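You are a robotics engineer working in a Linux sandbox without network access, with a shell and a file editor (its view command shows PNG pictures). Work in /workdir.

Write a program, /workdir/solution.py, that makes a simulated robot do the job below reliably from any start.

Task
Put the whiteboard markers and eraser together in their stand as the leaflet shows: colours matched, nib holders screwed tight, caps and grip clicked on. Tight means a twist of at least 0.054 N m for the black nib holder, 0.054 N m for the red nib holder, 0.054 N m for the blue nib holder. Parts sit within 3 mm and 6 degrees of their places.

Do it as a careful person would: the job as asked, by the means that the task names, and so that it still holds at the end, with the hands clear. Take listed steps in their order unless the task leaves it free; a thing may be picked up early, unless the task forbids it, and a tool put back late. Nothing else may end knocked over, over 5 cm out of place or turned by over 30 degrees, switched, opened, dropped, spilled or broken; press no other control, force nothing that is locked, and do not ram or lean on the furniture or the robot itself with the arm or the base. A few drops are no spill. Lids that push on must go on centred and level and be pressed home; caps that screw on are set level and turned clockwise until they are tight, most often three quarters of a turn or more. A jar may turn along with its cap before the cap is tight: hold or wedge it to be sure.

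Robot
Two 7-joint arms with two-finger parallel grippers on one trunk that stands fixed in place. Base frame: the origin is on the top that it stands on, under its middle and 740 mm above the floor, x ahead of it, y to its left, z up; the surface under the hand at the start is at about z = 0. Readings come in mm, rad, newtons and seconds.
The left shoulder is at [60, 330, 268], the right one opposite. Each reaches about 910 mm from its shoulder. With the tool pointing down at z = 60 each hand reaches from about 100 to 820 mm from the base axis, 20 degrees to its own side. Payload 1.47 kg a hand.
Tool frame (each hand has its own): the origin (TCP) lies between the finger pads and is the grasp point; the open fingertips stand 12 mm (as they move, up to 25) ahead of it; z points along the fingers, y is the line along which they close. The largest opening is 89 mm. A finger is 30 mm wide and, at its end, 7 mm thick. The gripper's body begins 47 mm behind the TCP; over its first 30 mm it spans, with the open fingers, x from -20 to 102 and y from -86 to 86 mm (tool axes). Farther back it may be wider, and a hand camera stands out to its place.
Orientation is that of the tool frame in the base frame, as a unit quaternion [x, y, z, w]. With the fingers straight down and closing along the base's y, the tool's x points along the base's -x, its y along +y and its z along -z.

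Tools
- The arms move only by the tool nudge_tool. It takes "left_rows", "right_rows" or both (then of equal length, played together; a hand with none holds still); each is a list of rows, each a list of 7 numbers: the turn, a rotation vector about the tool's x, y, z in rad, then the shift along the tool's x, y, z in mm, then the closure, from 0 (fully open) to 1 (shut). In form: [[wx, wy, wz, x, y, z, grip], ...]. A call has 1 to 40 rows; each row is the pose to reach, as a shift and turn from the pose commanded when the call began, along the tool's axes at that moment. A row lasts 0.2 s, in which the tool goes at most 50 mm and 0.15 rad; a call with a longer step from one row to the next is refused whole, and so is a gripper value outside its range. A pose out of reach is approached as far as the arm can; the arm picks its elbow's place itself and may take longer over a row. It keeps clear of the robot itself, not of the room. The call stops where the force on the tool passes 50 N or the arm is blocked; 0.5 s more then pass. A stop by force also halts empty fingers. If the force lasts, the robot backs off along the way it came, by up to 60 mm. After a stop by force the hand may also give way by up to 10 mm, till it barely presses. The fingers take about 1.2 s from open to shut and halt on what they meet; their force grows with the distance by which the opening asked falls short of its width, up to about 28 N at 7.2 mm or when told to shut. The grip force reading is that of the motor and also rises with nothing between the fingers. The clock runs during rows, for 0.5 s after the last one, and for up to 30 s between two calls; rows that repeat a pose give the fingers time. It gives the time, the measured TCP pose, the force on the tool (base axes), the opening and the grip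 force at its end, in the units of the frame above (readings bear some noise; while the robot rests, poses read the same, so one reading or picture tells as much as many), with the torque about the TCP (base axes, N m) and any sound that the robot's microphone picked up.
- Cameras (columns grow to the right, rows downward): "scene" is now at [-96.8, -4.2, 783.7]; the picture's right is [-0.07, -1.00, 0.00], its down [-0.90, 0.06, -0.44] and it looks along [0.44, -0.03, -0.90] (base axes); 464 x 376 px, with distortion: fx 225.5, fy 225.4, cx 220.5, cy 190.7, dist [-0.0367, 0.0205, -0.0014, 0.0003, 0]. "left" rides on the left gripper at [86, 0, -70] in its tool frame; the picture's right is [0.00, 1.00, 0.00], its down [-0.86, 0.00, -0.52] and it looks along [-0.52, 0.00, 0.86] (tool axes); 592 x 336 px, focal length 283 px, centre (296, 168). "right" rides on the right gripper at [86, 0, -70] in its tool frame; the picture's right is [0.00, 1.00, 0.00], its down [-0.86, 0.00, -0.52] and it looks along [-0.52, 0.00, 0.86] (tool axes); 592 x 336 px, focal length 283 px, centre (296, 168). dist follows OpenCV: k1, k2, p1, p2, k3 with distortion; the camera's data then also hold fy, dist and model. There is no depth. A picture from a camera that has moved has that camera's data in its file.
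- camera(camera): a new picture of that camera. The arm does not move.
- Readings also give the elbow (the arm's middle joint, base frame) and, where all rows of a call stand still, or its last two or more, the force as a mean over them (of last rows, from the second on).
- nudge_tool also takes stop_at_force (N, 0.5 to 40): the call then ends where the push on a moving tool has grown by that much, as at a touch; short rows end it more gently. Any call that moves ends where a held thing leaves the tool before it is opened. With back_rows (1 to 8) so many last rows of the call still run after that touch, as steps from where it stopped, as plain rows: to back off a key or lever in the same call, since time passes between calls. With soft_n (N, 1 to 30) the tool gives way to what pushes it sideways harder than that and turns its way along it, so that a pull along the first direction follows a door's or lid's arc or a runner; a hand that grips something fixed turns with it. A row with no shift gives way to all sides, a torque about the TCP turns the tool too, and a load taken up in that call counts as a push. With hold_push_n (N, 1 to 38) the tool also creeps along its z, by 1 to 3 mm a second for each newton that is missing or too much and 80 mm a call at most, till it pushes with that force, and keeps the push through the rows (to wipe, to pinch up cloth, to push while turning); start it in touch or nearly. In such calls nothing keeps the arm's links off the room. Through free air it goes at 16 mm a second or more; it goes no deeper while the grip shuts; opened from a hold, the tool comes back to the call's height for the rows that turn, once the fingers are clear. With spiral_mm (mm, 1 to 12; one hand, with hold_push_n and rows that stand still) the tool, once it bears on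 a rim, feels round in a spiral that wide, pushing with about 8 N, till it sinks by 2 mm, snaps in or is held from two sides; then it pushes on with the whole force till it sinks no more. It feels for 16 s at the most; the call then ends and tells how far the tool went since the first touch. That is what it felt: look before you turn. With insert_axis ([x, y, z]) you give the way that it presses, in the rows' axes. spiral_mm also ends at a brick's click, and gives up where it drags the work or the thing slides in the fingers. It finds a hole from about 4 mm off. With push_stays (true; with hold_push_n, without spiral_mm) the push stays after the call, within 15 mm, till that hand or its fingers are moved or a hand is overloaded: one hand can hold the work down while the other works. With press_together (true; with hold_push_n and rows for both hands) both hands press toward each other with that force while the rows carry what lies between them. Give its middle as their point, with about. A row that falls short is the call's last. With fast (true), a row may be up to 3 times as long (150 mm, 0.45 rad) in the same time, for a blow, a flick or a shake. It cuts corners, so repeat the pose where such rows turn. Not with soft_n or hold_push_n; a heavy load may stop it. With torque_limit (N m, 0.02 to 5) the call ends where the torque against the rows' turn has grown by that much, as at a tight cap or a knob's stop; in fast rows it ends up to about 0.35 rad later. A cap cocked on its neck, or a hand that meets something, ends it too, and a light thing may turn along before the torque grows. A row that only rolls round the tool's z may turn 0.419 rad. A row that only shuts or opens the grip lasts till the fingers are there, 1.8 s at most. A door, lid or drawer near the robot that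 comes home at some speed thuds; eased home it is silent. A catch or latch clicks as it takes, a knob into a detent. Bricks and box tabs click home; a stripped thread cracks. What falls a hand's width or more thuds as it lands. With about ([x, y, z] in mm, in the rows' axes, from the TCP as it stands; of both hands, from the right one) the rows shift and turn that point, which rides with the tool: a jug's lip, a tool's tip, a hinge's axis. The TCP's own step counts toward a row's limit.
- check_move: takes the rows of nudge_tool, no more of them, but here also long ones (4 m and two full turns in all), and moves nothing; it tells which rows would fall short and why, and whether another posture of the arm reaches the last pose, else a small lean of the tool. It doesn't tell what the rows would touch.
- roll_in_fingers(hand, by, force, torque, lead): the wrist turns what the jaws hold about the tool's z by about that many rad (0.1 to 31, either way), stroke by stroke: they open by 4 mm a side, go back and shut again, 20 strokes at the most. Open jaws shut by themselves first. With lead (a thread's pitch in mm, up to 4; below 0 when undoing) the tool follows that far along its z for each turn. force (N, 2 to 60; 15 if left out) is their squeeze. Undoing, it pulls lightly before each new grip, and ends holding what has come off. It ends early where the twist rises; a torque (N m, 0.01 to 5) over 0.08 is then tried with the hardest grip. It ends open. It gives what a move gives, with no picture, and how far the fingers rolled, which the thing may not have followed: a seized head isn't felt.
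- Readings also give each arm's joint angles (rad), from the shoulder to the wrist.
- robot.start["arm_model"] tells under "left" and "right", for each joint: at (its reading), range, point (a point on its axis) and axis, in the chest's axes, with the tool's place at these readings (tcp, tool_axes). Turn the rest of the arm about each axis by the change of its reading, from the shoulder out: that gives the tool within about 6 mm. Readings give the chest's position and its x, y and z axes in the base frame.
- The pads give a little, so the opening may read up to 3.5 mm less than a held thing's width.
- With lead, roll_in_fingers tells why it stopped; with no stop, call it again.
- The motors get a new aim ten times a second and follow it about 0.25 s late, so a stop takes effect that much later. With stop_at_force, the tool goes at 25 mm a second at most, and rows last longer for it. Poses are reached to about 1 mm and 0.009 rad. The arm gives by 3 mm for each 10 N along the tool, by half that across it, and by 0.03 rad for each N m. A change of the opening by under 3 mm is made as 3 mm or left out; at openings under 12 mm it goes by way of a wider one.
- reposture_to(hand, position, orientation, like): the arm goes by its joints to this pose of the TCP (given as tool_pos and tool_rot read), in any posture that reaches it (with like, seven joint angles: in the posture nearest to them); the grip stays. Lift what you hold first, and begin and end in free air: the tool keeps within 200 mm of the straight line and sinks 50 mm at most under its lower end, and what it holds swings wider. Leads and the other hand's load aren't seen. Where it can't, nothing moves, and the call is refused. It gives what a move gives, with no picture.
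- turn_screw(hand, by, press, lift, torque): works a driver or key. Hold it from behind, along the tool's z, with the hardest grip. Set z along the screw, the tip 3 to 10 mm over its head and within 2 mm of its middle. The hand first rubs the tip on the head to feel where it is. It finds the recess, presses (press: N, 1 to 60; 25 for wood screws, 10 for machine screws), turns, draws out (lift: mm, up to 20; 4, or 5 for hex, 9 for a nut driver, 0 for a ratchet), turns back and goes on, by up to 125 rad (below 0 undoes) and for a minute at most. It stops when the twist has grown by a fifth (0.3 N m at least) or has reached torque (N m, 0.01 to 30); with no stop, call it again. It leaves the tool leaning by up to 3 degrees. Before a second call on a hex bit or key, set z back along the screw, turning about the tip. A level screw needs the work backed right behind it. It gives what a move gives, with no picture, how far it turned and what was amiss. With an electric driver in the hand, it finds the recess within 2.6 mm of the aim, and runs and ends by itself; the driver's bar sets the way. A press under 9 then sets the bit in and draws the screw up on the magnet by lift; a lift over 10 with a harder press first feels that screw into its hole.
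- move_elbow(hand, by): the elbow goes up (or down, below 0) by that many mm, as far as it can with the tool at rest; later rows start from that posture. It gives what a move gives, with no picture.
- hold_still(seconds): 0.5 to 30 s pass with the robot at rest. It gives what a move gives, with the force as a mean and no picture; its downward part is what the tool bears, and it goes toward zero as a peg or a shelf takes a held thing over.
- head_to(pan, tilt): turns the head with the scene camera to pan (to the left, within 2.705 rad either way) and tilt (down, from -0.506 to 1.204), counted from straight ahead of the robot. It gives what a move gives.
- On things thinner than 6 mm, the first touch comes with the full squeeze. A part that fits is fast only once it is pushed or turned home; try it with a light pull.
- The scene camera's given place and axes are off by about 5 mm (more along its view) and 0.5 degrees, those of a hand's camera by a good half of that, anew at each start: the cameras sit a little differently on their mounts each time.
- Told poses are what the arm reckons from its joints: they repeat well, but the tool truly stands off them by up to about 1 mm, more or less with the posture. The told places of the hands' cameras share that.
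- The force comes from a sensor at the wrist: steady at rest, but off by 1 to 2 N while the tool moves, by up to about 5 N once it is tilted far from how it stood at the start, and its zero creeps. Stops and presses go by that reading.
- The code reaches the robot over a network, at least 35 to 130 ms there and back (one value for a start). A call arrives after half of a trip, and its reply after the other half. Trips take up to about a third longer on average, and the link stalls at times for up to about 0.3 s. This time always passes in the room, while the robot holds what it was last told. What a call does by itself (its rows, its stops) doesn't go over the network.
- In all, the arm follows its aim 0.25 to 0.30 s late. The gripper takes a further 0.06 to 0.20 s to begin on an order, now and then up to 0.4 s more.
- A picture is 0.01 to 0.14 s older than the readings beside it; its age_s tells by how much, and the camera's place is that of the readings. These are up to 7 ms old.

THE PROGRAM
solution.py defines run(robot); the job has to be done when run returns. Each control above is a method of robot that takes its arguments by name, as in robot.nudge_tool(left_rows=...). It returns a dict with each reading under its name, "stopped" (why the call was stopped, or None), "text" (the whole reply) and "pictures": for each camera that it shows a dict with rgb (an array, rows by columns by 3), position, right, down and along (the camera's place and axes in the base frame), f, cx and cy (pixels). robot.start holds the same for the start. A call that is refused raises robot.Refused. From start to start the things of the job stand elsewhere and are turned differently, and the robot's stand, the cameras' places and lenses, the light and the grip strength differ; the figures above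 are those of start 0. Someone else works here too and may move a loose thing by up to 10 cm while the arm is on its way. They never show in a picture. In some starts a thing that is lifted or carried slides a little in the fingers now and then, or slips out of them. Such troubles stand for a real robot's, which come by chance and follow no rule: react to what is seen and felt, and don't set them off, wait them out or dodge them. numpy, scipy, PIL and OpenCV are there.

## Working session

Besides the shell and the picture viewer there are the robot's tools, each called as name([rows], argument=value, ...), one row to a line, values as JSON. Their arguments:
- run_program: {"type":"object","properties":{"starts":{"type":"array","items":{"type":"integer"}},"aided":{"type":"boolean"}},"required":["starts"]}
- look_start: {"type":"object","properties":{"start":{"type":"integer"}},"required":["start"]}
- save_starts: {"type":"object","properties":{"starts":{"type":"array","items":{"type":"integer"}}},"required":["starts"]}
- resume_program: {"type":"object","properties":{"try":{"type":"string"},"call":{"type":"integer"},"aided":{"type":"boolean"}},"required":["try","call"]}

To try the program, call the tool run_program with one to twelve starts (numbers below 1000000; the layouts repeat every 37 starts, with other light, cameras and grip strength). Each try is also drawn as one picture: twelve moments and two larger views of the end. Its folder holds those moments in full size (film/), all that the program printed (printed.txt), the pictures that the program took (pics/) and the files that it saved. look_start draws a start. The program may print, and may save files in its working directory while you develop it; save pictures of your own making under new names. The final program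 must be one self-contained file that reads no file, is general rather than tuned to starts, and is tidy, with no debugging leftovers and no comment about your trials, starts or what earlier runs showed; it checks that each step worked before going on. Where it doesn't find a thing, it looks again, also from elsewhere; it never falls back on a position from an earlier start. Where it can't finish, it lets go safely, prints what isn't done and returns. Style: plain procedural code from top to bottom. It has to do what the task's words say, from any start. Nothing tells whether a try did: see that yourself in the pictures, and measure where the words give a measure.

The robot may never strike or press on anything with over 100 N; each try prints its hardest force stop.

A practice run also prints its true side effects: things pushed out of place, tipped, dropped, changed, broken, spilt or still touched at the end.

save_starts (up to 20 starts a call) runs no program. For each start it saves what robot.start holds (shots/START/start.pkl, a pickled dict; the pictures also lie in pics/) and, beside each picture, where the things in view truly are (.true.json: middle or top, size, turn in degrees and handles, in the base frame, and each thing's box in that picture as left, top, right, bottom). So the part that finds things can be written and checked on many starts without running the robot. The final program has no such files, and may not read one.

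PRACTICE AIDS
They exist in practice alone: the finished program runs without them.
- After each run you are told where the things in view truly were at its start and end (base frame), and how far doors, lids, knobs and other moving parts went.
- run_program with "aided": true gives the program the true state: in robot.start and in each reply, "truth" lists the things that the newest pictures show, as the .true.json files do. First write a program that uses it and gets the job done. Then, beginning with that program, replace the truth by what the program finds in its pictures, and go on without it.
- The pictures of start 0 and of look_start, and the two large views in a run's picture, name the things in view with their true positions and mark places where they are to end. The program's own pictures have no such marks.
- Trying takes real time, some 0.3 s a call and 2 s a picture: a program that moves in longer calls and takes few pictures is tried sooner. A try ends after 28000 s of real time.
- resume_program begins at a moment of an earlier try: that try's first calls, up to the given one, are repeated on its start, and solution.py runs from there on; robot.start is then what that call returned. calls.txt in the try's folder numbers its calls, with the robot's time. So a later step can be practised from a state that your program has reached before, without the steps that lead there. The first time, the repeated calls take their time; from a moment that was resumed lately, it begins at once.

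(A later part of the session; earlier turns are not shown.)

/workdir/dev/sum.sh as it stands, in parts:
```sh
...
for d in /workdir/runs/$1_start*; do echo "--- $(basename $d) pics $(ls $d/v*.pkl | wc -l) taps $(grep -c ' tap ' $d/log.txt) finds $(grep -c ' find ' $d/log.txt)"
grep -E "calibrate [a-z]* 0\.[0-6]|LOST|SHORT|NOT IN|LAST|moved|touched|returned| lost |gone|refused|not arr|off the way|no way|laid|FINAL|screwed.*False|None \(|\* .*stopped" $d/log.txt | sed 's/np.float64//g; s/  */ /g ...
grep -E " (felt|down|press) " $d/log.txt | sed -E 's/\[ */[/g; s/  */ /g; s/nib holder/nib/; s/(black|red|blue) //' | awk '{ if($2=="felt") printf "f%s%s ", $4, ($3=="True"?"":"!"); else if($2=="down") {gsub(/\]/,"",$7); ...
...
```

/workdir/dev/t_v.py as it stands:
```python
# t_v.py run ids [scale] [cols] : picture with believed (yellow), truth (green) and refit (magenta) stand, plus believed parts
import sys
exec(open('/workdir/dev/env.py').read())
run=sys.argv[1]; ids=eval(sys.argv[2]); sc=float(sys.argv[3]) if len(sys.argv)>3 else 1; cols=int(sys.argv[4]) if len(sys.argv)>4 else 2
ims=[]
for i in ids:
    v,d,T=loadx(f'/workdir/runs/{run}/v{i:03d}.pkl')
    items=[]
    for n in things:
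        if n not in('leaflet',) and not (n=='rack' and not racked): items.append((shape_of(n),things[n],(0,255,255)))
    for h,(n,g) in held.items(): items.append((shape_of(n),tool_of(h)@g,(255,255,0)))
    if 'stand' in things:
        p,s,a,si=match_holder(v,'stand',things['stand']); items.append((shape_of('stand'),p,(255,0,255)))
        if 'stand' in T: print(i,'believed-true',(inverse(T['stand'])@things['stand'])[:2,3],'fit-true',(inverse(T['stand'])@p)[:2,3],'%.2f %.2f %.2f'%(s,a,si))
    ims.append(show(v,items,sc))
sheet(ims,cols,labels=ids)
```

run_program(starts=[417,425,427,428,430,431,432,440,442,445], aided=true)

```text
start 417: the program ran to its end; ended at 1017 s after 655 calls; force stops 0; side effects: none; picture: runs/051_start417/film.png
truly, at the start (base frame, mm): marker stand middle [269.0, -17.0, 18.0], turned -96.0 degrees; black marker barrel middle [285.0, 238.0, 48.0], turned -58.0 degrees; black ink cartridge middle [361.0, 221.0, 49.0], turned -58.0 degrees; red marker barrel middle [314.0, 191.0, 48.0], turned -58.0 degrees; red ink cartridge middle [303.0, 314.0, 49.0], turned -58.0 degrees; blue marker barrel middle [255.0, 284.0, 48.0], turned -58.0 degrees; blue ink cartridge middle [332.0, 267.0, 49.0], turned -58.0 degrees; felt pad middle [397.0, 84.0, 9.0], turned 38.0 degrees; black nib holder middle [205.0, -241.0, 9.0], turned -40.0 degrees; black marker cap middle [343.0, -229.0, 11.0], turned -88.0 degrees; red nib holder middle [273.0, -306.0, 9.0], turned -89.0 degrees; red marker cap middle [124.0, -161.0, 11.0], turned -165.0 degrees; blue nib holder middle [164.0, -60.0, 9.0], turned 137.0 degrees; blue marker cap middle [456.0, -169.0, 11.0], turned 157.0 degrees; eraser grip middle [395.0, -405.0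, 10.0], turned -46.0 degrees; leaflet middle [594.0, 91.0, 133.0], turned -90.0 degrees
truly, at the end (base frame, mm): marker stand middle [272.0, -23.0, 18.0], turned -98.0 degrees; black marker barrel middle [295.0, 95.0, 51.0], turned 150.0 degrees; red marker barrel middle [288.0, 37.0, 51.0], turned 141.0 degrees; blue marker barrel middle [280.0, -21.0, 51.0], turned 123.0 degrees; felt pad middle [259.0, -110.0, 40.0], turned -98.0 degrees; black marker cap middle [295.0, 95.0, 123.0], turned -35.0 degrees; red marker cap middle [288.0, 37.0, 123.0], turned -148.0 degrees; blue nib holder middle [280.0, -21.0, 110.0], turned 146.0 degrees; blue marker cap middle [280.0, -21.0, 123.0], turned 165.0 degrees; eraser grip middle [259.0, -110.0, 55.0], turned -98.0 degrees
The markers and the eraser are together in their stand.

start 425: the program ran to its end; ended at 1073 s after 703 calls; force stops 0; side effects: none; picture: runs/051_start425/film.png
truly, at the start (base frame, mm): marker stand middle [287.0, 88.0, 18.0], turned -82.0 degrees; black marker barrel middle [330.0, 410.0, 48.0], turned -60.0 degrees; black ink cartridge middle [406.0, 391.0, 49.0], turned -60.0 degrees; red marker barrel middle [358.0, 363.0, 48.0], turned -60.0 degrees; red ink cartridge middle [351.0, 486.0, 49.0], turned -60.0 degrees; blue marker barrel middle [302.0, 458.0, 48.0], turned -60.0 degrees; blue ink cartridge middle [378.0, 439.0, 49.0], turned -60.0 degrees; felt pad middle [399.0, -54.0, 9.0], turned 74.0 degrees; black nib holder middle [187.0, -32.0, 9.0], turned 118.0 degrees; black marker cap middle [508.0, -232.0, 11.0], turned 152.0 degrees; red nib holder middle [183.0, -182.0, 9.0], turned -46.0 degrees; red marker cap middle [318.0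, -113.0, 11.0], turned -111.0 degrees; blue nib holder middle [392.0, 185.0, 9.0], turned 148.0 degrees; blue marker cap middle [404.0, 35.0, 11.0], turned -75.0 degrees; eraser grip middle [138.0, 124.0, 10.0], turned -143.0 degrees; refill rack middle [354.0, 424.0, 15.0], turned -60.0 degrees
truly, at the end (base frame, mm): marker stand middle [287.0, 89.0, 18.0], turned -82.0 degrees; black marker barrel middle [279.0, 209.0, 51.0], turned 61.0 degrees; red marker barrel middle [287.0, 151.0, 51.0], turned 123.0 degrees; blue marker barrel middle [294.0, 94.0, 51.0], turned 31.0 degrees; felt pad middle [298.0, 2.0, 40.0], turned 97.0 degrees; black nib holder middle [279.0, 209.0, 110.0], turned 6.0 degrees; black marker cap middle [279.0, 209.0, 123.0], turned 177.0 degrees; red marker cap middle [287.0, 151.0, 123.0], turned 172.0 degrees; blue nib holder middle [294.0, 94.0, 110.0], turned 128.0 degrees; blue marker cap middle [294.0, 94.0, 123.0], turned -42.0 degrees; eraser grip middle [298.0, 2.0, 55.0], turned 97.0 degrees
The markers and the eraser are together in their stand.

start 427: the program ran to its end; ended at 1051 s after 698 calls; force stops 0; side effects: none; picture: runs/051_start427/film.png
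truly, at the start (base frame, mm): marker stand middle [306.0, 43.0, 18.0], turned -94.0 degrees; black marker barrel middle [315.0, 407.0, 48.0], turned -95.0 degrees; black ink cartridge middle [366.0, 348.0, 49.0], turned -95.0 degrees; red marker barrel middle [310.0, 353.0, 48.0], turned -95.0 degrees; red ink cartridge middle [375.0, 458.0, 49.0], turned -95.0 degrees; blue marker barrel middle [319.0, 462.0, 48.0], turned -95.0 degrees; blue ink cartridge middle [371.0, 403.0, 49.0], turned -95.0 degrees; felt pad middle [178.0, 25.0, 9.0], turned -135.0 degrees; black nib holder middle [413.0, -13.0, 9.0], turned -69.0 degrees; black marker cap middle [273.0, -321.0, 11.0], turned -169.0 degrees; red nib holder middle [190.0, 213.0, 9.0], turned -38.0 degrees; red marker cap middle [537.0, -224.0, 11.0], turned -133.0 degrees; blue nib holder middle [307.0, -248.0, 9.0], turned 90.0 degrees; blue marker cap middle [174.0, -251.0, 11.0], turned 135.0 degrees; eraser grip middle [425.0, -152.0, 10.0], turned -153.0 degrees; leaflet middle [609.0, 45.0, 133.0], turned -92.0 degrees
truly, at the end (base frame, mm): marker stand middle [307.0, 43.0, 18.0], turned -94.0 degrees; black marker barrel middle [324.0, 162.0, 51.0], turned 69.0 degrees; red marker barrel middle [319.0, 104.0, 51.0], turned 43.0 degrees; blue marker barrel middle [315.0, 46.0, 51.0], turned 18.0 degrees; felt pad middle [301.0, -45.0, 40.0], turned 86.0 degrees; black marker cap middle [324.0, 162.0, 123.0], turned -168.0 degrees; red marker cap middle [319.0, 104.0, 123.0], turned -33.0 degrees; blue nib holder middle [315.0, 46.0, 110.0], turned 142.0 degrees; blue marker cap middle [315.0, 46.0, 123.0], turned 173.0 degrees; eraser grip middle [301.0, -45.0, 55.0], turned 86.0 degrees
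The markers and the eraser are together in their stand.

start 428: the program ran to its end; ended at 948 s after 623 calls; force stops 0; side effects: none; picture: runs/051_start428/film.png
truly, at the start (base frame, mm): marker stand middle [273.0, 163.0, 18.0], turned 13.0 degrees; black marker barrel middle [285.0, 341.0, 48.0], turned -82.0 degrees; black ink cartridge middle [348.0, 295.0, 49.0], turned -82.0 degrees; red marker barrel middle [293.0, 287.0, 48.0], turned -82.0 degrees; red ink cartridge middle [332.0, 404.0, 49.0], turned -82.0 degrees; blue ink cartridge middle [340.0, 349.0, 49.0], turned -82.0 degrees; felt pad middle [313.0, 12.0, 9.0], turned 161.0 degrees; black nib holder middle [433.0, -281.0, 9.0], turned 164.0 degrees; black marker cap middle [429.0, 38.0, 11.0], turned -43.0 degrees; red nib holder middle [179.0, -109.0, 9.0], turned -123.0 degrees; red marker cap middle [329.0, -206.0, 11.0], turned -170.0 degrees; blue nib holder middle [256.0, -251.0, 9.0], turned -58.0 degrees; blue marker cap middle [482.0, -127.0, 11.0], turned -38.0 degrees; eraser grip middle [351.0, -106.0, 10.0], turned -162.0 degrees; refill rack middle [312.0, 345.0, 15.0], turned -82.0 degrees; leaflet middle [599.0, 197.0, 133.0], turned -94.0 degrees
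truly, at the end (base frame, mm): marker stand middle [273.0, 163.0, 18.0], turned 13.0 degrees; black marker barrel middle [155.0, 144.0, 51.0], turned -157.0 degrees; red marker barrel middle [211.0, 157.0, 51.0], turned 136.0 degrees; red ink cartridge middle [212.0, 157.0, 56.0], turned 69.0 degrees; blue marker barrel middle [267.0, 170.0, 51.0], turned 93.0 degrees; black nib holder middle [155.0, 144.0, 110.0], turned -171.0 degrees; black marker cap middle [155.0, 144.0, 123.0], turned -53.0 degrees; red nib holder middle [211.0, 157.0, 110.0], turned -135.0 degrees; red marker cap middle [211.0, 157.0, 123.0], turned -47.0 degrees; blue marker cap middle [267.0, 170.0, 123.0], turned -53.0 degrees; eraser grip middle [359.0, 182.0, 55.0], turned -167.0 degrees
The markers and the eraser are together in their stand.

start 430: the program ran to its end; ended at 1084 s after 714 calls; force stops 0; side effects: none; picture: runs/051_start430/film.png
truly, at the start (base frame, mm): marker stand middle [282.0, -115.0, 18.0], turned -96.0 degrees; black marker barrel middle [381.0, 156.0, 48.0], turned -106.0 degrees; black ink cartridge middle [419.0, 88.0, 49.0], turned -106.0 degrees; red marker barrel middle [365.0, 103.0, 48.0], turned -106.0 degrees; red ink cartridge middle [450.0, 194.0, 49.0], turned -106.0 degrees; blue marker barrel middle [396.0, 209.0, 48.0], turned -106.0 degrees; blue ink cartridge middle [434.0, 141.0, 49.0], turned -106.0 degrees; felt pad middle [435.0, -266.0, 9.0], turned -101.0 degrees; black nib holder middle [501.0, -473.0, 9.0], turned 120.0 degrees; black marker cap middle [75.0, -525.0, 11.0], turned -113.0 degrees; red nib holder middle [148.0, -214.0, 9.0], turned -82.0 degrees; red marker cap middle [290.0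, -473.0, 11.0], turned -175.0 degrees; blue nib holder middle [221.0, -373.0, 9.0], turned -133.0 degrees; blue marker cap middle [270.0, -423.0, 11.0], turned -100.0 degrees; eraser grip middle [424.0, -402.0, 10.0], turned -4.0 degrees; leaflet middle [610.0, -177.0, 133.0], turned -94.0 degrees
truly, at the end (base frame, mm): marker stand middle [283.0, -115.0, 18.0], turned -96.0 degrees; black marker barrel middle [302.0, 4.0, 51.0], turned 74.0 degrees; red marker barrel middle [297.0, -54.0, 51.0], turned 54.0 degrees; blue marker barrel middle [291.0, -111.0, 51.0], turned 59.0 degrees; felt pad middle [274.0, -202.0, 40.0], turned 84.0 degrees; black marker cap middle [302.0, 4.0, 123.0], turned 132.0 degrees; red nib holder middle [297.0, -54.0, 110.0], turned -173.0 degrees; red marker cap middle [297.0, -54.0, 123.0], turned 159.0 degrees; blue nib holder middle [291.0, -111.0, 110.0], turned -168.0 degrees; blue marker cap middle [291.0, -111.0, 123.0], turned -34.0 degrees; eraser grip middle [274.0, -202.0, 55.0], turned -95.0 degrees
The markers and the eraser are together in their stand.

start 431: the program ran to its end; ended at 1169 s after 716 calls; force stops 0; side effects: none; picture: runs/051_start431/film.png
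truly, at the start (base frame, mm): marker stand middle [174.0, -92.0, 18.0], turned -91.0 degrees; black marker barrel middle [329.0, 145.0, 48.0], turned -124.0 degrees; black ink cartridge middle [346.0, 68.0, 49.0], turned -124.0 degrees; red marker barrel middle [299.0, 99.0, 48.0], turned -124.0 degrees; red ink cartridge middle [406.0, 160.0, 49.0], turned -124.0 degrees; blue marker barrel middle [360.0, 190.0, 48.0], turned -124.0 degrees; blue ink cartridge middle [376.0, 114.0, 49.0], turned -124.0 degrees; felt pad middle [268.0, -419.0, 9.0], turned 12.0 degrees; black nib holder middle [422.0, -380.0, 9.0], turned -87.0 degrees; black marker cap middle [425.0, -285.0, 11.0], turned -171.0 degrees; red nib holder middle [377.0, -82.0, 9.0], turned 161.0 degrees; blue nib holder middle [343.0, -196.0, 9.0], turned 124.0 degrees; blue marker cap middle [349.0, -317.0, 11.0], turned -153.0 degrees; eraser grip middle [462.0, -536.0, 10.0], turned -12.0 degrees; refill rack middle [353.0, 129.0, 15.0], turned -124.0 degrees; leaflet middle [621.0, -117.0, 133.0], turned -99.0 degrees
truly, at the end (base frame, mm): marker stand middle [174.0, -92.0, 18.0], turned -91.0 degrees; black marker barrel middle [184.0, 28.0, 51.0], turned 36.0 degrees; red marker barrel middle [183.0, -30.0, 51.0], turned 74.0 degrees; blue marker barrel middle [182.0, -88.0, 51.0], turned -42.0 degrees; felt pad middle [173.0, -179.0, 40.0], turned 89.0 degrees; black nib holder middle [184.0, 28.0, 110.0], turned 148.0 degrees; black marker cap middle [184.0, 28.0, 123.0], turned -16.0 degrees; red nib holder middle [183.0, -30.0, 110.0], turned -168.0 degrees; red marker cap middle [183.0, -30.0, 123.0], turned 16.0 degrees; blue nib holder middle [182.0, -88.0, 110.0], turned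 143.0 degrees; blue marker cap middle [182.0, -88.0, 123.0], turned -2.0 degrees; eraser grip middle [173.0, -179.0, 55.0], turned -91.0 degrees
The markers and the eraser are together in their stand.

start 432: the program ran to its end; ended at 1000 s after 638 calls; force stops 0; side effects: none; picture: runs/051_start432/film.png
truly, at the start (base frame, mm): marker stand middle [275.0, 250.0, 18.0], turned -90.0 degrees; black marker barrel middle [170.0, 509.0, 48.0], turned -96.0 degrees; black ink cartridge middle [220.0, 448.0, 49.0], turned -96.0 degrees; red marker barrel middle [165.0, 454.0, 48.0], turned -96.0 degrees; red ink cartridge middle [231.0, 558.0, 49.0], turned -96.0 degrees; blue marker barrel middle [175.0, 563.0, 48.0], turned -96.0 degrees; blue ink cartridge middle [226.0, 503.0, 49.0], turned -96.0 degrees; felt pad middle [440.0, 270.0, 9.0], turned -66.0 degrees; black nib holder middle [244.0, -37.0, 9.0], turned 167.0 degrees; black marker cap middle [151.0, -53.0, 11.0], turned 143.0 degrees; red nib holder middle [167.0, 115.0, 9.0], turned -39.0 degrees; red marker cap middle [145.0, 175.0, 11.0], turned 148.0 degrees; blue nib holder middle [389.0, 148.0, 9.0], turned 34.0 degrees; blue marker cap middle [439.0, 6.0, 11.0], turned 143.0 degrees; eraser grip middle [353.0, 28.0, 10.0], turned 56.0 degrees; refill rack middle [198.0, 506.0, 15.0], turned -96.0 degrees
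truly, at the end (base frame, mm): marker stand middle [274.0, 249.0, 18.0], turned -90.0 degrees; black marker barrel middle [282.0, 369.0, 51.0], turned 28.0 degrees; red marker barrel middle [282.0, 311.0, 51.0], turned 65.0 degrees; blue marker barrel middle [282.0, 253.0, 51.0], turned 46.0 degrees; felt pad middle [273.0, 160.0, 40.0], turned -90.0 degrees; black marker cap middle [282.0, 369.0, 123.0], turned 89.0 degrees; red marker cap middle [282.0, 311.0, 123.0], turned -90.0 degrees; blue nib holder middle [282.0, 253.0, 110.0], turned 105.0 degrees; blue marker cap middle [282.0, 253.0, 123.0], turned -59.0 degrees; eraser grip middle [273.0, 160.0, 55.0], turned 90.0 degrees
The markers and the eraser are together in their stand.

start 440: the program ran to its end; ended at 1310 s after 869 calls; force stops 0; side effects: none; picture: runs/051_start440/film.png
truly, at the start (base frame, mm): marker stand middle [218.0, 138.0, 18.0], turned -178.0 degrees; black marker barrel middle [213.0, 314.0, 48.0], turned -94.0 degrees; black ink cartridge middle [265.0, 255.0, 49.0], turned -94.0 degrees; red marker barrel middle [209.0, 259.0, 48.0], turned -94.0 degrees; blue ink cartridge middle [269.0, 310.0, 49.0], turned -94.0 degrees; felt pad middle [264.0, 10.0, 9.0], turned -16.0 degrees; black nib holder middle [320.0, -407.0, 9.0], turned 18.0 degrees; black marker cap middle [329.0, -337.0, 11.0], turned 83.0 degrees; red nib holder middle [295.0, -224.0, 9.0], turned -58.0 degrees; red marker cap middle [335.0, -166.0, 11.0], turned 77.0 degrees; blue nib holder middle [251.0, -74.0, 9.0], turned 8.0 degrees; blue marker cap middle [338.0, -107.0, 11.0], turned 11.0 degrees; eraser grip middle [206.0, -335.0, 10.0], turned 77.0 degrees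; leaflet middle [587.0, -53.0, 133.0], turned -79.0 degrees; refill rack middle [241.0, 312.0, 15.0], turned -94.0 degrees
truly, at the end (base frame, mm): marker stand middle [218.0, 140.0, 18.0], turned -177.0 degrees; black marker barrel middle [339.0, 138.0, 51.0], turned 36.0 degrees; red marker barrel middle [280.0, 135.0, 51.0], turned 68.0 degrees; blue marker barrel middle [223.0, 132.0, 51.0], turned 51.0 degrees; felt pad middle [131.0, 135.0, 40.0], turned 3.0 degrees; black marker cap middle [339.0, 138.0, 123.0], turned -51.0 degrees; red marker cap middle [280.0, 135.0, 123.0], turned -48.0 degrees; blue marker cap middle [223.0, 132.0, 123.0], turned -132.0 degrees; eraser grip middle [131.0, 135.0, 55.0], turned -177.0 degrees
The markers and the eraser are together in their stand.

start 442: the program ran to its end; ended at 1896 s after 977 calls; force stops 0; side effects: none; picture: runs/051_start442/film.png
truly, at the start (base frame, mm): marker stand middle [252.0, -91.0, 18.0], turned -93.0 degrees; black marker barrel middle [312.0, 390.0, 48.0], turned -121.0 degrees; black ink cartridge middle [332.0, 315.0, 49.0], turned -121.0 degrees; red marker barrel middle [284.0, 343.0, 48.0], turned -121.0 degrees; red ink cartridge middle [388.0, 409.0, 49.0], turned -121.0 degrees; blue marker barrel middle [340.0, 438.0, 48.0], turned -121.0 degrees; blue ink cartridge middle [360.0, 362.0, 49.0], turned -121.0 degrees; felt pad middle [422.0, -103.0, 9.0], turned -114.0 degrees; black nib holder middle [463.0, -256.0, 9.0], turned 2.0 degrees; black marker cap middle [80.0, -86.0, 11.0], turned 87.0 degrees; red nib holder middle [51.0, -242.0, 9.0], turned 4.0 degrees; red marker cap middle [110.0, 47.0, 11.0], turned 58.0 degrees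; blue nib holder middle [326.0, -338.0, 9.0], turned 93.0 degrees; blue marker cap middle [162.0, 86.0, 11.0], turned -114.0 degrees; eraser grip middle [419.0, 83.0, 10.0], turned 112.0 degrees; refill rack middle [336.0, 376.0, 15.0], turned -121.0 degrees
truly, at the end (base frame, mm): marker stand middle [242.0, -85.0, 18.0], turned -88.0 degrees; black marker barrel middle [246.0, 35.0, 51.0], turned 13.0 degrees; red marker barrel middle [249.0, -23.0, 51.0], turned -149.0 degrees; red ink cartridge middle [249.0, -22.0, 56.0], turned 178.0 degrees; blue marker barrel middle [250.0, -81.0, 51.0], turned 8.0 degrees; felt pad middle [245.0, -172.0, 40.0], turned 92.0 degrees; black nib holder middle [246.0, 35.0, 110.0], turned 175.0 degrees; black marker cap middle [246.0, 35.0, 123.0], turned 6.0 degrees; red nib holder middle [37.0, -246.0, 9.0], turned 40.0 degrees; red marker cap middle [110.0, 47.0, 11.0], turned 58.0 degrees; blue nib holder middle [250.0, -81.0, 110.0], turned -177.0 degrees; blue marker cap middle [250.0, -81.0, 123.0], turned 152.0 degrees; eraser grip middle [245.0, -172.0, 55.0], turned 92.0 degrees
Not done: red nib holder, red cap

start 445: the program ran to its end; ended at 1507 s after 942 calls; force stops 0; side effects: none; picture: runs/051_start445/film.png
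truly, at the start (base frame, mm): marker stand middle [186.0, -234.0, 18.0], turned 97.0 degrees; black marker barrel middle [183.0, -516.0, 48.0], turned 89.0 degrees; black ink cartridge middle [128.0, -459.0, 49.0], turned 89.0 degrees; red marker barrel middle [184.0, -461.0, 48.0], turned 89.0 degrees; red ink cartridge middle [126.0, -569.0, 49.0], turned 89.0 degrees; blue marker barrel middle [182.0, -571.0, 48.0], turned 89.0 degrees; blue ink cartridge middle [127.0, -514.0, 49.0], turned 89.0 degrees; felt pad middle [376.0, -12.0, 9.0], turned -101.0 degrees; black nib holder middle [158.0, -39.0, 9.0], turned -176.0 degrees; black marker cap middle [93.0, 80.0, 11.0], turned -17.0 degrees; red nib holder middle [79.0, -38.0, 9.0], turned 167.0 degrees; red marker cap middle [-35.0, -108.0, 11.0], turned -61.0 degrees; blue nib holder middle [350.0, 114.0, 9.0], turned -47.0 degrees; blue marker cap middle [11.0, -234.0, 11.0], turned 88.0 degrees; eraser grip middle [190.0, 88.0, 10.0], turned -58.0 degrees; refill rack middle [155.0, -515.0, 15.0], turned 89.0 degrees
truly, at the end (base frame, mm): marker stand middle [186.0, -234.0, 18.0], turned 97.0 degrees; black marker barrel middle [192.0, -354.0, 51.0], turned -87.0 degrees; red marker barrel middle [185.0, -296.0, 51.0], turned -13.0 degrees; blue marker barrel middle [178.0, -239.0, 51.0], turned 28.0 degrees; felt pad middle [176.0, -146.0, 40.0], turned 97.0 degrees; black nib holder middle [192.0, -354.0, 110.0], turned 161.0 degrees; black marker cap middle [192.0, -354.0, 123.0], turned -53.0 degrees; red nib holder middle [185.0, -296.0, 110.0], turned -127.0 degrees; red marker cap middle [185.0, -296.0, 123.0], turned 33.0 degrees; blue nib holder middle [178.0, -239.0, 110.0], turned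 -144.0 degrees; blue marker cap middle [178.0, -239.0, 123.0], turned 41.0 degrees; eraser grip middle [176.0, -146.0, 55.0], turned 97.0 degrees
The markers and the eraser are together in their stand.
```

```bash
cd /workdir; sed -n '/===== red nib holder/,/===== blue nib/p' runs/051_start442/log.txt | sed 's/np.float64//g; s/  */ /g' | grep -v "bear\|follow\|hollow\|hard\|turned" | cut -c1-150 | head -90
```

```text
 407.9 ===== red nib holder
 407.9 plan red nib holder None (0.6, (0.35), (1.03))
 423.9 picture 28 right
 423.9 noted red nib holder ['[0.5 0.9 0.1]'] r 154 
 427.7 SHORT red nib holder [ 0.48 0.22 70.15]
 428.4 plan red nib holder None (4.5, (1.01), (1.01))
 446.0 picture 29 right
 446.0 noted red nib holder ['[0.6 1.9 0.1]'] r 147 
 448.4 SHORT red nib holder [-0.15 -0.72 66.59]
 449.1 plan red nib holder None (4.62, (1.45), (1.45))
 479.2 picture 30 right
 479.2 noted red nib holder ['[0.5 1.2 0.1]'] r 183 
 487.6 gripped red nib holder right 14.1 [-0.54 3.44 0.82] [-3.9 6.8 2.9]
 491.6 find 1 red nib holder spot [ 75. -225. 10.] doubt 1696
 514.5 picture 31 left
 514.5 noted red nib holder ['[ 0.5 -0.5 0.1]'] r 264 
 514.5 noted black cap ['[ 1.9 -1. -0.5]'] r 263 
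 514.5 plan red nib holder None (4.8, (1.37), (1.37))
 547.5 refused reposture_to it found no way there; nothing moved
 547.5 off the way right None [-0.22 0.73 1.48 2.84 -0.36 1.34 -2.41] [-0.61 0.67 1.64 2.41 -0.51 1.65 -2.2 ]
 547.5 refused reposture_to it found no way there; nothing moved
 547.5 off the way right None [-0.22 0.73 1.48 2.84 -0.36 1.34 -2.41] [-0.61 0.67 1.64 2.41 -0.51 1.65 -2.2 ]
 548.6 refused reposture_to it found no way there; nothing moved
 548.6 off the way right None [-0.22 0.73 1.48 2.84 -0.36 1.34 -2.41] [-0.41 0.72 1.55 2.62 -0.45 1.51 -2.28]
 548.6 refused reposture_to it found no way there; nothing moved
 548.6 off the way right None [-0.22 0.73 1.48 2.84 -0.36 1.34 -2.41] [-0.41 0.72 1.55 2.62 -0.45 1.51 -2.28]
 548.6 not arrived right [-0.22 0.73 1.48 2.84 -0.36 1.34 -2.41] [-0.41 0.72 1.55 2.62 -0.45 1.51 -2.28]
 548.6 plan red nib holder None (2.22, (2.0), (2.0))
 561.4 no way right [-0.41 0.72 1.55 2.62 -0.45 1.51 -2.28] [ 0.51 -0.81 1.67 2.61 0.51 1.55 2.48]
 561.4 not arrived right [ 0.51 -0.81 1.67 2.61 0.51 1.55 2.48] [-0.41 0.72 1.55 2.62 -0.45 1.51 -2.28]
 561.4 plan red nib holder None (3.3, (1.34), (1.34))
 580.4 refused reposture_to it found no way there; nothing moved
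 580.4 off the way right None [ 2.3 -0.54 -0.49 2.94 -0.16 1.42 0.21] [ 1.49 -0.74 -0.13 2.77 -0.09 1.37 -1.17]
 582.0 refused reposture_to it found no way there; nothing moved
 582.0 off the way right None [ 2.3 -0.54 -0.49 2.94 -0.16 1.42 0.21] [ 1.84 -0.63 -0.26 2.85 -0.1 1.4 -0.51]
 583.2 refused reposture_to it found no way there; nothing moved
 583.2 off the way right None [ 2.3 -0.54 -0.49 2.94 -0.16 1.42 0.21] [ 2.01 -0.58 -0.31 2.9 -0.11 1.41 -0.18]
 584.2 refused reposture_to it found no way there; nothing moved
 584.2 off the way right None [ 2.3 -0.54 -0.49 2.94 -0.16 1.42 0.21] [ 2.09 -0.55 -0.32 2.92 -0.11 1.41 -0.02]
 584.2 not arrived right [ 2.3 -0.54 -0.49 2.94 -0.16 1.42 0.21] [ 2.09 -0.55 -0.32 2.92 -0.11 1.41 -0.02]
 584.2 plan red nib holder None (2.22, (2.14), (2.14))
 601.6 refused reposture_to it found no way there; nothing moved
 601.6 off the way right None [ 1.83 -0.49 0.04 2.94 0.03 1.41 0. ] [ 2. -0.66 0.09 2.57 0.21 1.93 0.21]
 601.6 refused reposture_to it found no way there; nothing moved
 601.6 off the way right None [ 1.83 -0.49 0.04 2.94 0.03 1.41 0. ] [ 2. -0.66 0.09 2.57 0.21 1.93 0.21]
 602.8 refused reposture_to it found no way there; nothing moved
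 602.8 off the way right None [ 1.83 -0.49 0.04 2.94 0.03 1.41 0. ] [ 1.9 -0.57 0.08 2.75 0.12 1.67 0.1 ]
 602.8 refused reposture_to it found no way there; nothing moved
 602.8 off the way right None [ 1.83 -0.49 0.04 2.94 0.03 1.41 0. ] [ 1.9 -0.57 0.08 2.75 0.12 1.67 0.1 ]
 602.8 not arrived right [ 1.83 -0.49 0.04 2.94 0.03 1.41 0. ] [ 1.9 -0.57 0.08 2.75 0.12 1.67 0.1 ]
 602.8 plan red nib holder None (2.22, (2.3), (2.3))
 618.5 refused reposture_to it found no way there; nothing moved
 618.5 off the way right None [ 1.13 -0.6 1.73 2.73 0.34 1.4 2.58] [ 1.52 -0.59 0.9 2.75 0.23 1.54 1.34]
 620.0 refused reposture_to it found no way there; nothing moved
 620.0 off the way right None [ 1.13 -0.6 1.73 2.73 0.34 1.4 2.58] [ 1.31 -0.6 1.32 2.74 0.28 1.48 1.95]
 620.0 refused reposture_to it found no way there; nothing moved
 620.0 off the way right None [ 1.22 -0.6 1.53 2.74 0.31 1.44 2.27] [ 1.31 -0.6 1.32 2.74 0.28 1.48 1.95]
 620.0 refused reposture_to it found no way there; nothing moved
 620.0 off the way right None [ 1.22 -0.6 1.53 2.74 0.31 1.44 2.27] [ 1.31 -0.6 1.32 2.74 0.28 1.48 1.95]
 620.0 not arrived right [ 1.13 -0.6 1.73 2.73 0.34 1.4 2.58] [ 1.31 -0.6 1.32 2.74 0.28 1.48 1.95]
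 620.0 plan red nib holder None (2.1, (2.63), (2.63))
 635.3 picture 32 right
 635.3 noted red nib holder ['[-0. 2.1 0.1]'] r 180 
 639.5 SHORT red nib holder [-12.89 19.63 18.42]
 640.9 plan red nib holder None (3.3, (1.79), (1.79))
 652.1 no way right [ 0.44 -0.49 1.72 2.62 0.31 1.42 2.72] [ 0.78 -0.39 0.96 2.79 0.31 1.34 -0.21]
 652.1 not arrived right [ 0.78 -0.39 0.96 2.79 0.31 1.34 -0.21] [ 0.44 -0.49 1.72 2.62 0.31 1.42 2.72]
 652.1 plan red nib holder None (1.47, (0.93), (0.93))
 688.8 picture 33 right
 688.8 tracked red nib holder 0.825 0.851063829787234
 688.8 noted red nib holder ['[0.5 2.3 0.1]'] r 165 
 691.6 SHORT red nib holder [-0.75 15.33 22.55]
 693.0 plan red nib holder None (1.35, (1.66), (1.66))
 726.8 refused reposture_to it found no way there; nothing moved
 726.8 off the way right None [ 1.49 -0.5 0.92 2.94 0.35 1.29 -0.31] [ 1.45 -0.58 0.96 2.67 0.38 1.59 -0.27]
 726.8 refused reposture_to it found no way there; nothing moved
 726.8 off the way right None [ 1.49 -0.5 0.92 2.94 0.35 1.29 -0.31] [ 1.45 -0.58 0.96 2.67 0.38 1.59 -0.27]
 726.8 refused reposture_to it found no way there; nothing moved
 726.8 off the way right None [ 1.49 -0.5 0.92 2.94 0.35 1.29 -0.31] [ 1.45 -0.58 0.96 2.67 0.38 1.59 -0.27]
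 727.9 refused reposture_to it found no way there; nothing moved
 727.9 off the way right None [ 1.49 -0.5 0.92 2.94 0.35 1.29 -0.31] [ 1.48 -0.54 0.93 2.8 0.36 1.44 -0.29]
 727.9 not arrived right [ 1.49 -0.5 0.92 2.94 0.35 1.29 -0.31] [ 1.48 -0.54 0.93 2.8 0.36 1.44 -0.29]
 727.9 ===== blue nib holder
 868.1 ===== red nib holder
 868.1 plan red nib holder None (0.0, (0.55), (0.72))
 881.2 picture 37 right
 881.2 tracked red nib holder 0.8235294117647058 0.7555555555555555
 881.2 noted red nib holder ['[-0.1 1.5 0.1]'] r 164 
 884.2 SHORT red nib holder [-0.45 15.65 17.59]
 885.6 plan red nib holder None (1.47, (1.42), (1.42))
```

```bash
cd /workdir; sed -n '/868.1 ===== red nib holder/,$p' runs/051_start442/log.txt | sed 's/np.float64//g; s/  */ /g' | grep  "SHORT\|not arr\|gripped red nib\|rake\|=====\|no way r\|no way l" | cut -c1-110 | head -40; python3 dev/t_v.py 051_start442 "[28,29,30,31,32,33]" 1 2 >/dev/null; cat src/30_motion.py
```

```text
 868.1 ===== red nib holder
 884.2 SHORT red nib holder [-0.45 15.65 17.59]
 903.8 SHORT red nib holder [-1.11 16.49 24.25]
 933.6 SHORT red nib holder [-0.03 15.95 18.39]
 956.8 not arrived right [-0.18 0.51 2.22 2.95 -0.29 1.27 0.38] [-0.1 0.63 2.28 2.84 -0.22 1.45 0.5 ]
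 991.2 not arrived right [-2.3 1.32 -1.95 2.93 0.71 1.82 -0.84] [-2.2 1.1 -1.9 2.76 0.65 1.83 -0.57]
1021.8 SHORT red nib holder [-1.51 15.39 17.39]
1039.9 SHORT red nib holder [-0.44 15.54 22.95]
1061.0 not arrived right [ 1.9 -0.37 0.41 2.95 0.15 1.24 -0.1 ] [ 2.02 -0.47 0.12 2.93 0.02 1.28 0.04]
1082.6 SHORT red nib holder [-12.46 19.23 18.42]
1114.7 not arrived right [-0.16 1.13 1.88 2.87 -0.63 1.73 0.8 ] [-0.17 1.17 1.89 2.67 -0.68 1.92 0.69]
1160.9 SHORT red nib holder [-0.92 15.8 18.09]
1191.7 not arrived right [-2.02 0.69 -1.41 2.72 0.39 1.43 2.51] [-1.83 0.63 -1.57 2.57 0.24 1.47 2.48]
1191.7 ===== black cap
1270.6 ===== red cap
1270.6 ===== blue cap
1331.1 ===== red cap
1331.1 ===== pad
1468.8 ===== grip
1526.0 ===== red nib holder
1561.3 SHORT red nib holder [-5.9 19.83 30.35]
1595.5 not arrived right [-0.81 0.53 2.63 2.93 -0.17 1.42 0.21] [-0.71 0.6 2.41 2.83 -0.23 1.5 0.48]
1638.2 SHORT red nib holder [-12.51 18.59 18.02]
1672.5 not arrived right [ 0.05 -0.54 1.64 2.78 0.62 1.54 2.83] [-0.06 -0.51 1.38 2.66 0.65 1.53 2.86]
1685.5 no way right [-0.07 -0.51 1.38 2.66 0.65 1.53 2.86] [-2.83 1.36 -1.64 2.71 0.72 1.99 2.2 ]
1685.5 not arrived right [-2.83 1.36 -1.64 2.71 0.72 1.99 2.2 ] [-0.07 -0.51 1.38 2.66 0.65 1.53 2.86]
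1709.3 SHORT red nib holder [-0.85 15.56 18.19]
1733.7 SHORT red nib holder [-0.74 15.89 23.35]
1753.4 not arrived right [ 2.32 -0.34 0. 2.95 0. 1.23 0. ] [ 2.36 -0.55 -0.22 2.93 -0.13 1.33 0.18]
1767.2 no way right [ 2.36 -0.55 -0.22 2.93 -0.14 1.33 0.18] [ 0.74 0.75 1.38 2.56 2.59 -1.15 -2.3 ]
1767.2 not arrived right [ 0.74 0.75 1.38 2.56 2.59 -1.15 -2.3 ] [ 2.36 -0.55 -0.22 2.93 -0.14 1.33 0.18]
1802.5 not arrived right [-2.28 0.71 -1.79 2.79 0.39 1.56 2.55] [-2.23 0.77 -1.8 2.6 0.33 1.73 2.03]
1836.0 SHORT red nib holder [-1.18 15.42 16.69]
1852.5 no way right [-2.77 1.03 -1.73 2.73 0.71 1.68 -0.71] [ 1.04 -1.07 1.74 2.67 0.63 1.65 2.27]
1852.5 not arrived right [ 1.04 -1.07 1.74 2.67 0.63 1.65 2.27] [-2.77 1.03 -1.73 2.73 0.71 1.68 -0.71]
1852.5 ===== red cap
1858.6 no way right [-2.77 1.03 -1.73 2.73 0.71 1.68 -0.71] [-1.6 0.1 0. 1.55 0. 1.35 -0.71]
# ----------------------------------------------------------------------------------------- motion

def ask(robot, control, **arguments):
    """Call a control and keep its readings; None if it is refused."""
    try:
        reply = getattr(robot, control)(**arguments)
    except robot.Refused as why:
        note("refused", control, why)  # dbg
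        return None
    now.update({key: value for key, value in reply.items() if key != "pictures"})
    sounds.extend(word for line in reply["text"].splitlines() if "heard" in line for word in re.findall("[a-z]+", line))
    if reply["stopped"] or "heard" in reply["text"]: note("  *", control, reply["stopped"], [line for line in reply["text"].splitlines() if "heard" in line]) if "as much as was asked" not in (reply["stopped"] or "") else 0  # dbg
    TRUTH[0] = reply.get("truth", TRUTH[0])  # dbg
    for hand in held: note("      hold", held[hand][0], HOLD(hand), control) if HOLD(hand) else 0  # dbg
    for hand in [hand for hand in held if width_of(hand) < 6 or "left the tool" in (reply["stopped"] or "")]:
        note("LOST", held[hand][0], tool_of(hand)[:3, 3])  # dbg
        name, grasp = held.pop(hand)
        last_seen[name] = let_go_at[name] = middle_of(name, tool_of(hand) @ grasp)
        oriented.pop(name, None)
    return reply


def joints_of(hand):
    return np.array(now[hand + "_joint angles"], float)


def tool_of(hand):
    return frame(now[hand + "_tool_pos"], Rotation.from_quat(now[hand + "_tool_rot"]).as_matrix())


def width_of(hand):
    return now[hand + "_grip_width"]


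def force_on(hand):
    return np.array(now[hand + "_wrist_force"], float)


def balls_of(hand):
    return hand_balls(width_of(hand), held.get(hand))


def row(hand, turn=(0, 0, 0), move=(0, 0, 0)):
    return [float(value) for value in (*turn, *move, np.clip(1 - opening[hand] / FULLY_OPEN, 0, 1))]


def nudge(robot, hand, rows, **options):
    return ask(robot, "nudge_tool", **{hand + "_rows": rows}, **options)


def set_fingers(robot, hand, width):
    for _ in range(3):
        if opening[hand] == width and width_of(hand) > width - 4:
            return
        opening[hand] = width
        nudge(robot, hand, [row(hand)])


def glide(robot, hand, pose, step=25.0, **options):
    """One straight move of the tool; tells whether it ran to its end."""
    here = tool_of(hand)
    turn, move = turn_between(here, pose), carry(inverse(here), pose[:3, 3])
    count = int(np.clip(np.ceil(max(np.linalg.norm(move) / step, np.linalg.norm(turn) / 0.12)), 1, 40))
    reply = nudge(robot, hand, [row(hand, turn * k / count, move * k / count) for k in range(1, count + 1)], **options)
    return bool(reply) and not reply["stopped"]


def step(robot, hand, moves):
    """Shift the tool through points that are given in base axes, from where it was last told to be."""
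    nudge(robot, hand, [row(hand, move=move) for move in np.array(moves, float) @ tool_of(hand)[:3, :3]])


def is_at(hand, pose, within=1.0):
    here = tool_of(hand)
    return distance(here, pose) < within and np.linalg.norm(turn_between(here, pose)) < within / 60


def settle(robot, hand, pose, within=1.0, **options):
    """Go straight to a pose and take out what the move left over."""
    for _ in range(3):
        if is_at(hand, pose, within):
            return True
        if not glide(robot, hand, pose, **options):
            return False
    return is_at(hand, pose, 2 * within + 1)


def find_way(hand, goal, solids, other_arm):
    """Postures that lead from the present one to the goal along free straight lines, or None."""
    start, balls = joints_of(hand), balls_of(hand)
    ends = np.minimum(clearance(hand, np.array([start, goal]), balls, solids, other_arm), 0) - 1
    weights = np.array([1, 1, 0.8, 0.8, 0.5, 0.5, 0.25])

    def free(a, b):
        count = int(np.linalg.norm((b - a) * weights) / 0.035) + 2
        for stride in (5, 1):
            way = a + np.linspace(0, 1, count)[::-stride, None] * (b - a)
            from_ends = np.linalg.norm((way[:, None] - [start, goal]) * weights, axis=2)
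            wanted = np.minimum((ends + 60 * from_ends).min(1), 15)
            if (clearance(hand, way, balls, solids, other_arm) < wanted).any():
                return False
        return True

    if free(start, goal):
        return [goal]
    trees = [[[start]], [[goal]]]
    for attempt in range(500):
        grown, met = trees[attempt % 2], trees[1 - attempt % 2]
        base = grown[chance.integers(len(grown))][-1]
        above = postures(hand, shift(*chance.normal((0, 0, 130), 50)) @ tool_at(hand, base))
        if len(above) and attempt % 6 < 4:
            sample = above[np.argmin(np.linalg.norm(above - base - chance.normal(0, 0.2, 7), axis=1))]
        else:
            sample = base + chance.random() * (met[0][0] - base) * 0.6 + chance.normal(0, 0.2, 7) / weights
            sample = np.clip(sample, LOWEST + 0.1, HIGHEST - 0.1)
        branch = min(grown, key=lambda way: np.linalg.norm((way[-1] - sample) * weights))
        if not free(branch[-1], sample):
            continue
        grown.append(branch + [sample])
        for twig in sorted(met, key=lambda way: np.linalg.norm((way[-1] - sample) * weights))[:2]:
            if free(sample, twig[-1]):
                way = (grown[-1] + twig[::-1])[::1 - 2 * (attempt % 2)]
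                short, i = [], 0
                while i < len(way) - 1:
                    i = next(j for j in range(len(way) - 1, i, -1) if j == i + 1 or free(way[i], way[j]))
                    short.append(way[i])
                return short
    return None


def apart(hand, first, second):
    """The farthest that any part of an arm is from its place in another posture."""
    centres = arm_balls(hand, np.array([first, second]), PALM_BALLS)[0]
    return np.linalg.norm(centres[0] - centres[1], axis=1).max()


def follow(robot, hand, goal):
    """Bring the arm into a posture, in steps short enough for it to keep to the planned way."""
    limits = np.array([0.8, 0.7, 0.9, 0.9, 1.1, 1.1, 2.0])
    for stride in (1, 0.6, 0.4, 0.3):
        if apart(hand, joints_of(hand), goal) < 8:
            return True
        way = find_way(hand, goal, obstacles(), arm_solids(OTHER[hand]))
        if way is None:
            note("no way", hand, joints_of(hand), goal)  # dbg
            return False
        steps = []
        for a, b in zip([joints_of(hand)] + way, way):
            steps += list(np.linspace(a, b, int((abs(b - a) / limits).max() / stride) + 2)[1:])
        for posture in steps:
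            pose = tool_at(hand, posture)
            reply = ask(robot, "reposture_to", hand=hand, position=pose[:3, 3].tolist(),
                        orientation=Rotation.from_matrix(pose[:3, :3]).as_quat().tolist(), like=posture.tolist())
            if not reply or reply["stopped"] or apart(hand, joints_of(hand), posture) > 45:
                note("off the way", hand, reply and reply["stopped"], posture, joints_of(hand))  # dbg
                break
        else:
            return True
        if is_at(hand, tool_at(hand, goal), 3):
            return True
    return False


def rest_postures(hand):
    """Postures that keep an idle arm high and turned away from the work, the best first."""
    return [np.array([swing, lean, 0, bend, 0, 3 - lean - bend, joints_of(hand)[6]])
            for forms in (((0.1, 1.55), (-0.25, 1.55)), ((0.55, 1.1), (-0.7, 1.7)))
            for swing in (-1.6, -2.1, -1.2, -2.6, -2.9, -0.8, -0.4, 0, 0.4, 0.8) for lean, bend in forms]


def stand_aside(robot, hand, needed=()):
    """Rest an arm where it leaves room for the postures that the other arm needs."""
    other, choices = OTHER[hand], rest_postures(hand)
    free = clearance(hand, np.array(choices), balls_of(hand), obstacles(), COLUMN[other]) > 20
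    choices = [posture for posture, fits in zip(choices, free) if fits]
    choices.sort(key=lambda posture: abs(posture - joints_of(hand)).max() > 0.3)
    if len(needed):
        centres, radii, _ = arm_balls(other, np.array(needed), balls_of(other))
        choices.sort(key=lambda posture: -min(least_gap(centres, radii, arm_solids(hand, posture)).min(), 40))
    return any(abs(posture - joints_of(hand)).max() < 0.3 or follow(robot, hand, posture) for posture in choices[:3])


def travel(robot, hand, chain):
    """Go to the first posture of a chain, with the other arm clear of all of it."""
    if not stand_aside(robot, OTHER[hand], chain):
        stand_aside(robot, hand)
        stand_aside(robot, OTHER[hand], chain)
    return follow(robot, hand, chain[0])


def reach(hand, poses, balls, solids, caution):
    """The easiest chain of like postures through the poses, as (cost, chain), or None."""
    options = [postures(hand, pose) for pose in poses]
    if not all(len(many) for many in options):
        return None
    chains = [options[-1]]
    for many, pose, later in zip(options[-2::-1], poses[-2::-1], poses[:0:-1]):
        change = np.linalg.norm(chains[0][:, None] - many[None], axis=2)
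        allowed = 0.25 + distance(pose, later) / 130 + 1.5 * np.linalg.norm(turn_between(pose, later))
        alike = change.min(1) < allowed
        chains = [many[change.argmin(1)[alike]]] + [chain[alike] for chain in chains]
    if not len(chains[0]):
        return None
    costs = (strain(hand, chains[0]) + strain(hand, chains[-1])) / 2
    costs += 0.06 * np.linalg.norm(chains[0] - joints_of(hand), axis=1)
    order = np.flatnonzero(costs < 3.5)
    for _, arm, chain, way in shunned:
        if distance(way[0], poses[0]) < 80:
            costs += 0.6 * (np.linalg.norm(turn_between(way[0], poses[0])) < 0.1)
            costs += 1.0 * (arm == hand) * (abs(chains[0] - chain[0]).max(1) < 0.35)
    order = order[np.argsort(costs[order])]
    order = order[np.unique((np.linspace(0, 1, 20) ** 2 * (len(order) - 1)).astype(int))] if len(order) else order
    for many in chains[::-1]:
        if len(order):
            spare = clearance(hand, many[order], balls, solids, COLUMN[OTHER[hand]], caution)
            costs[order] += 0.02 * np.clip(15 - spare, 0, None)
            order = order[spare > 0]
    if not len(order):
        return None
    best = order[np.argmin(costs[order])]
    return costs[best], [many[best] for many in chains]
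```

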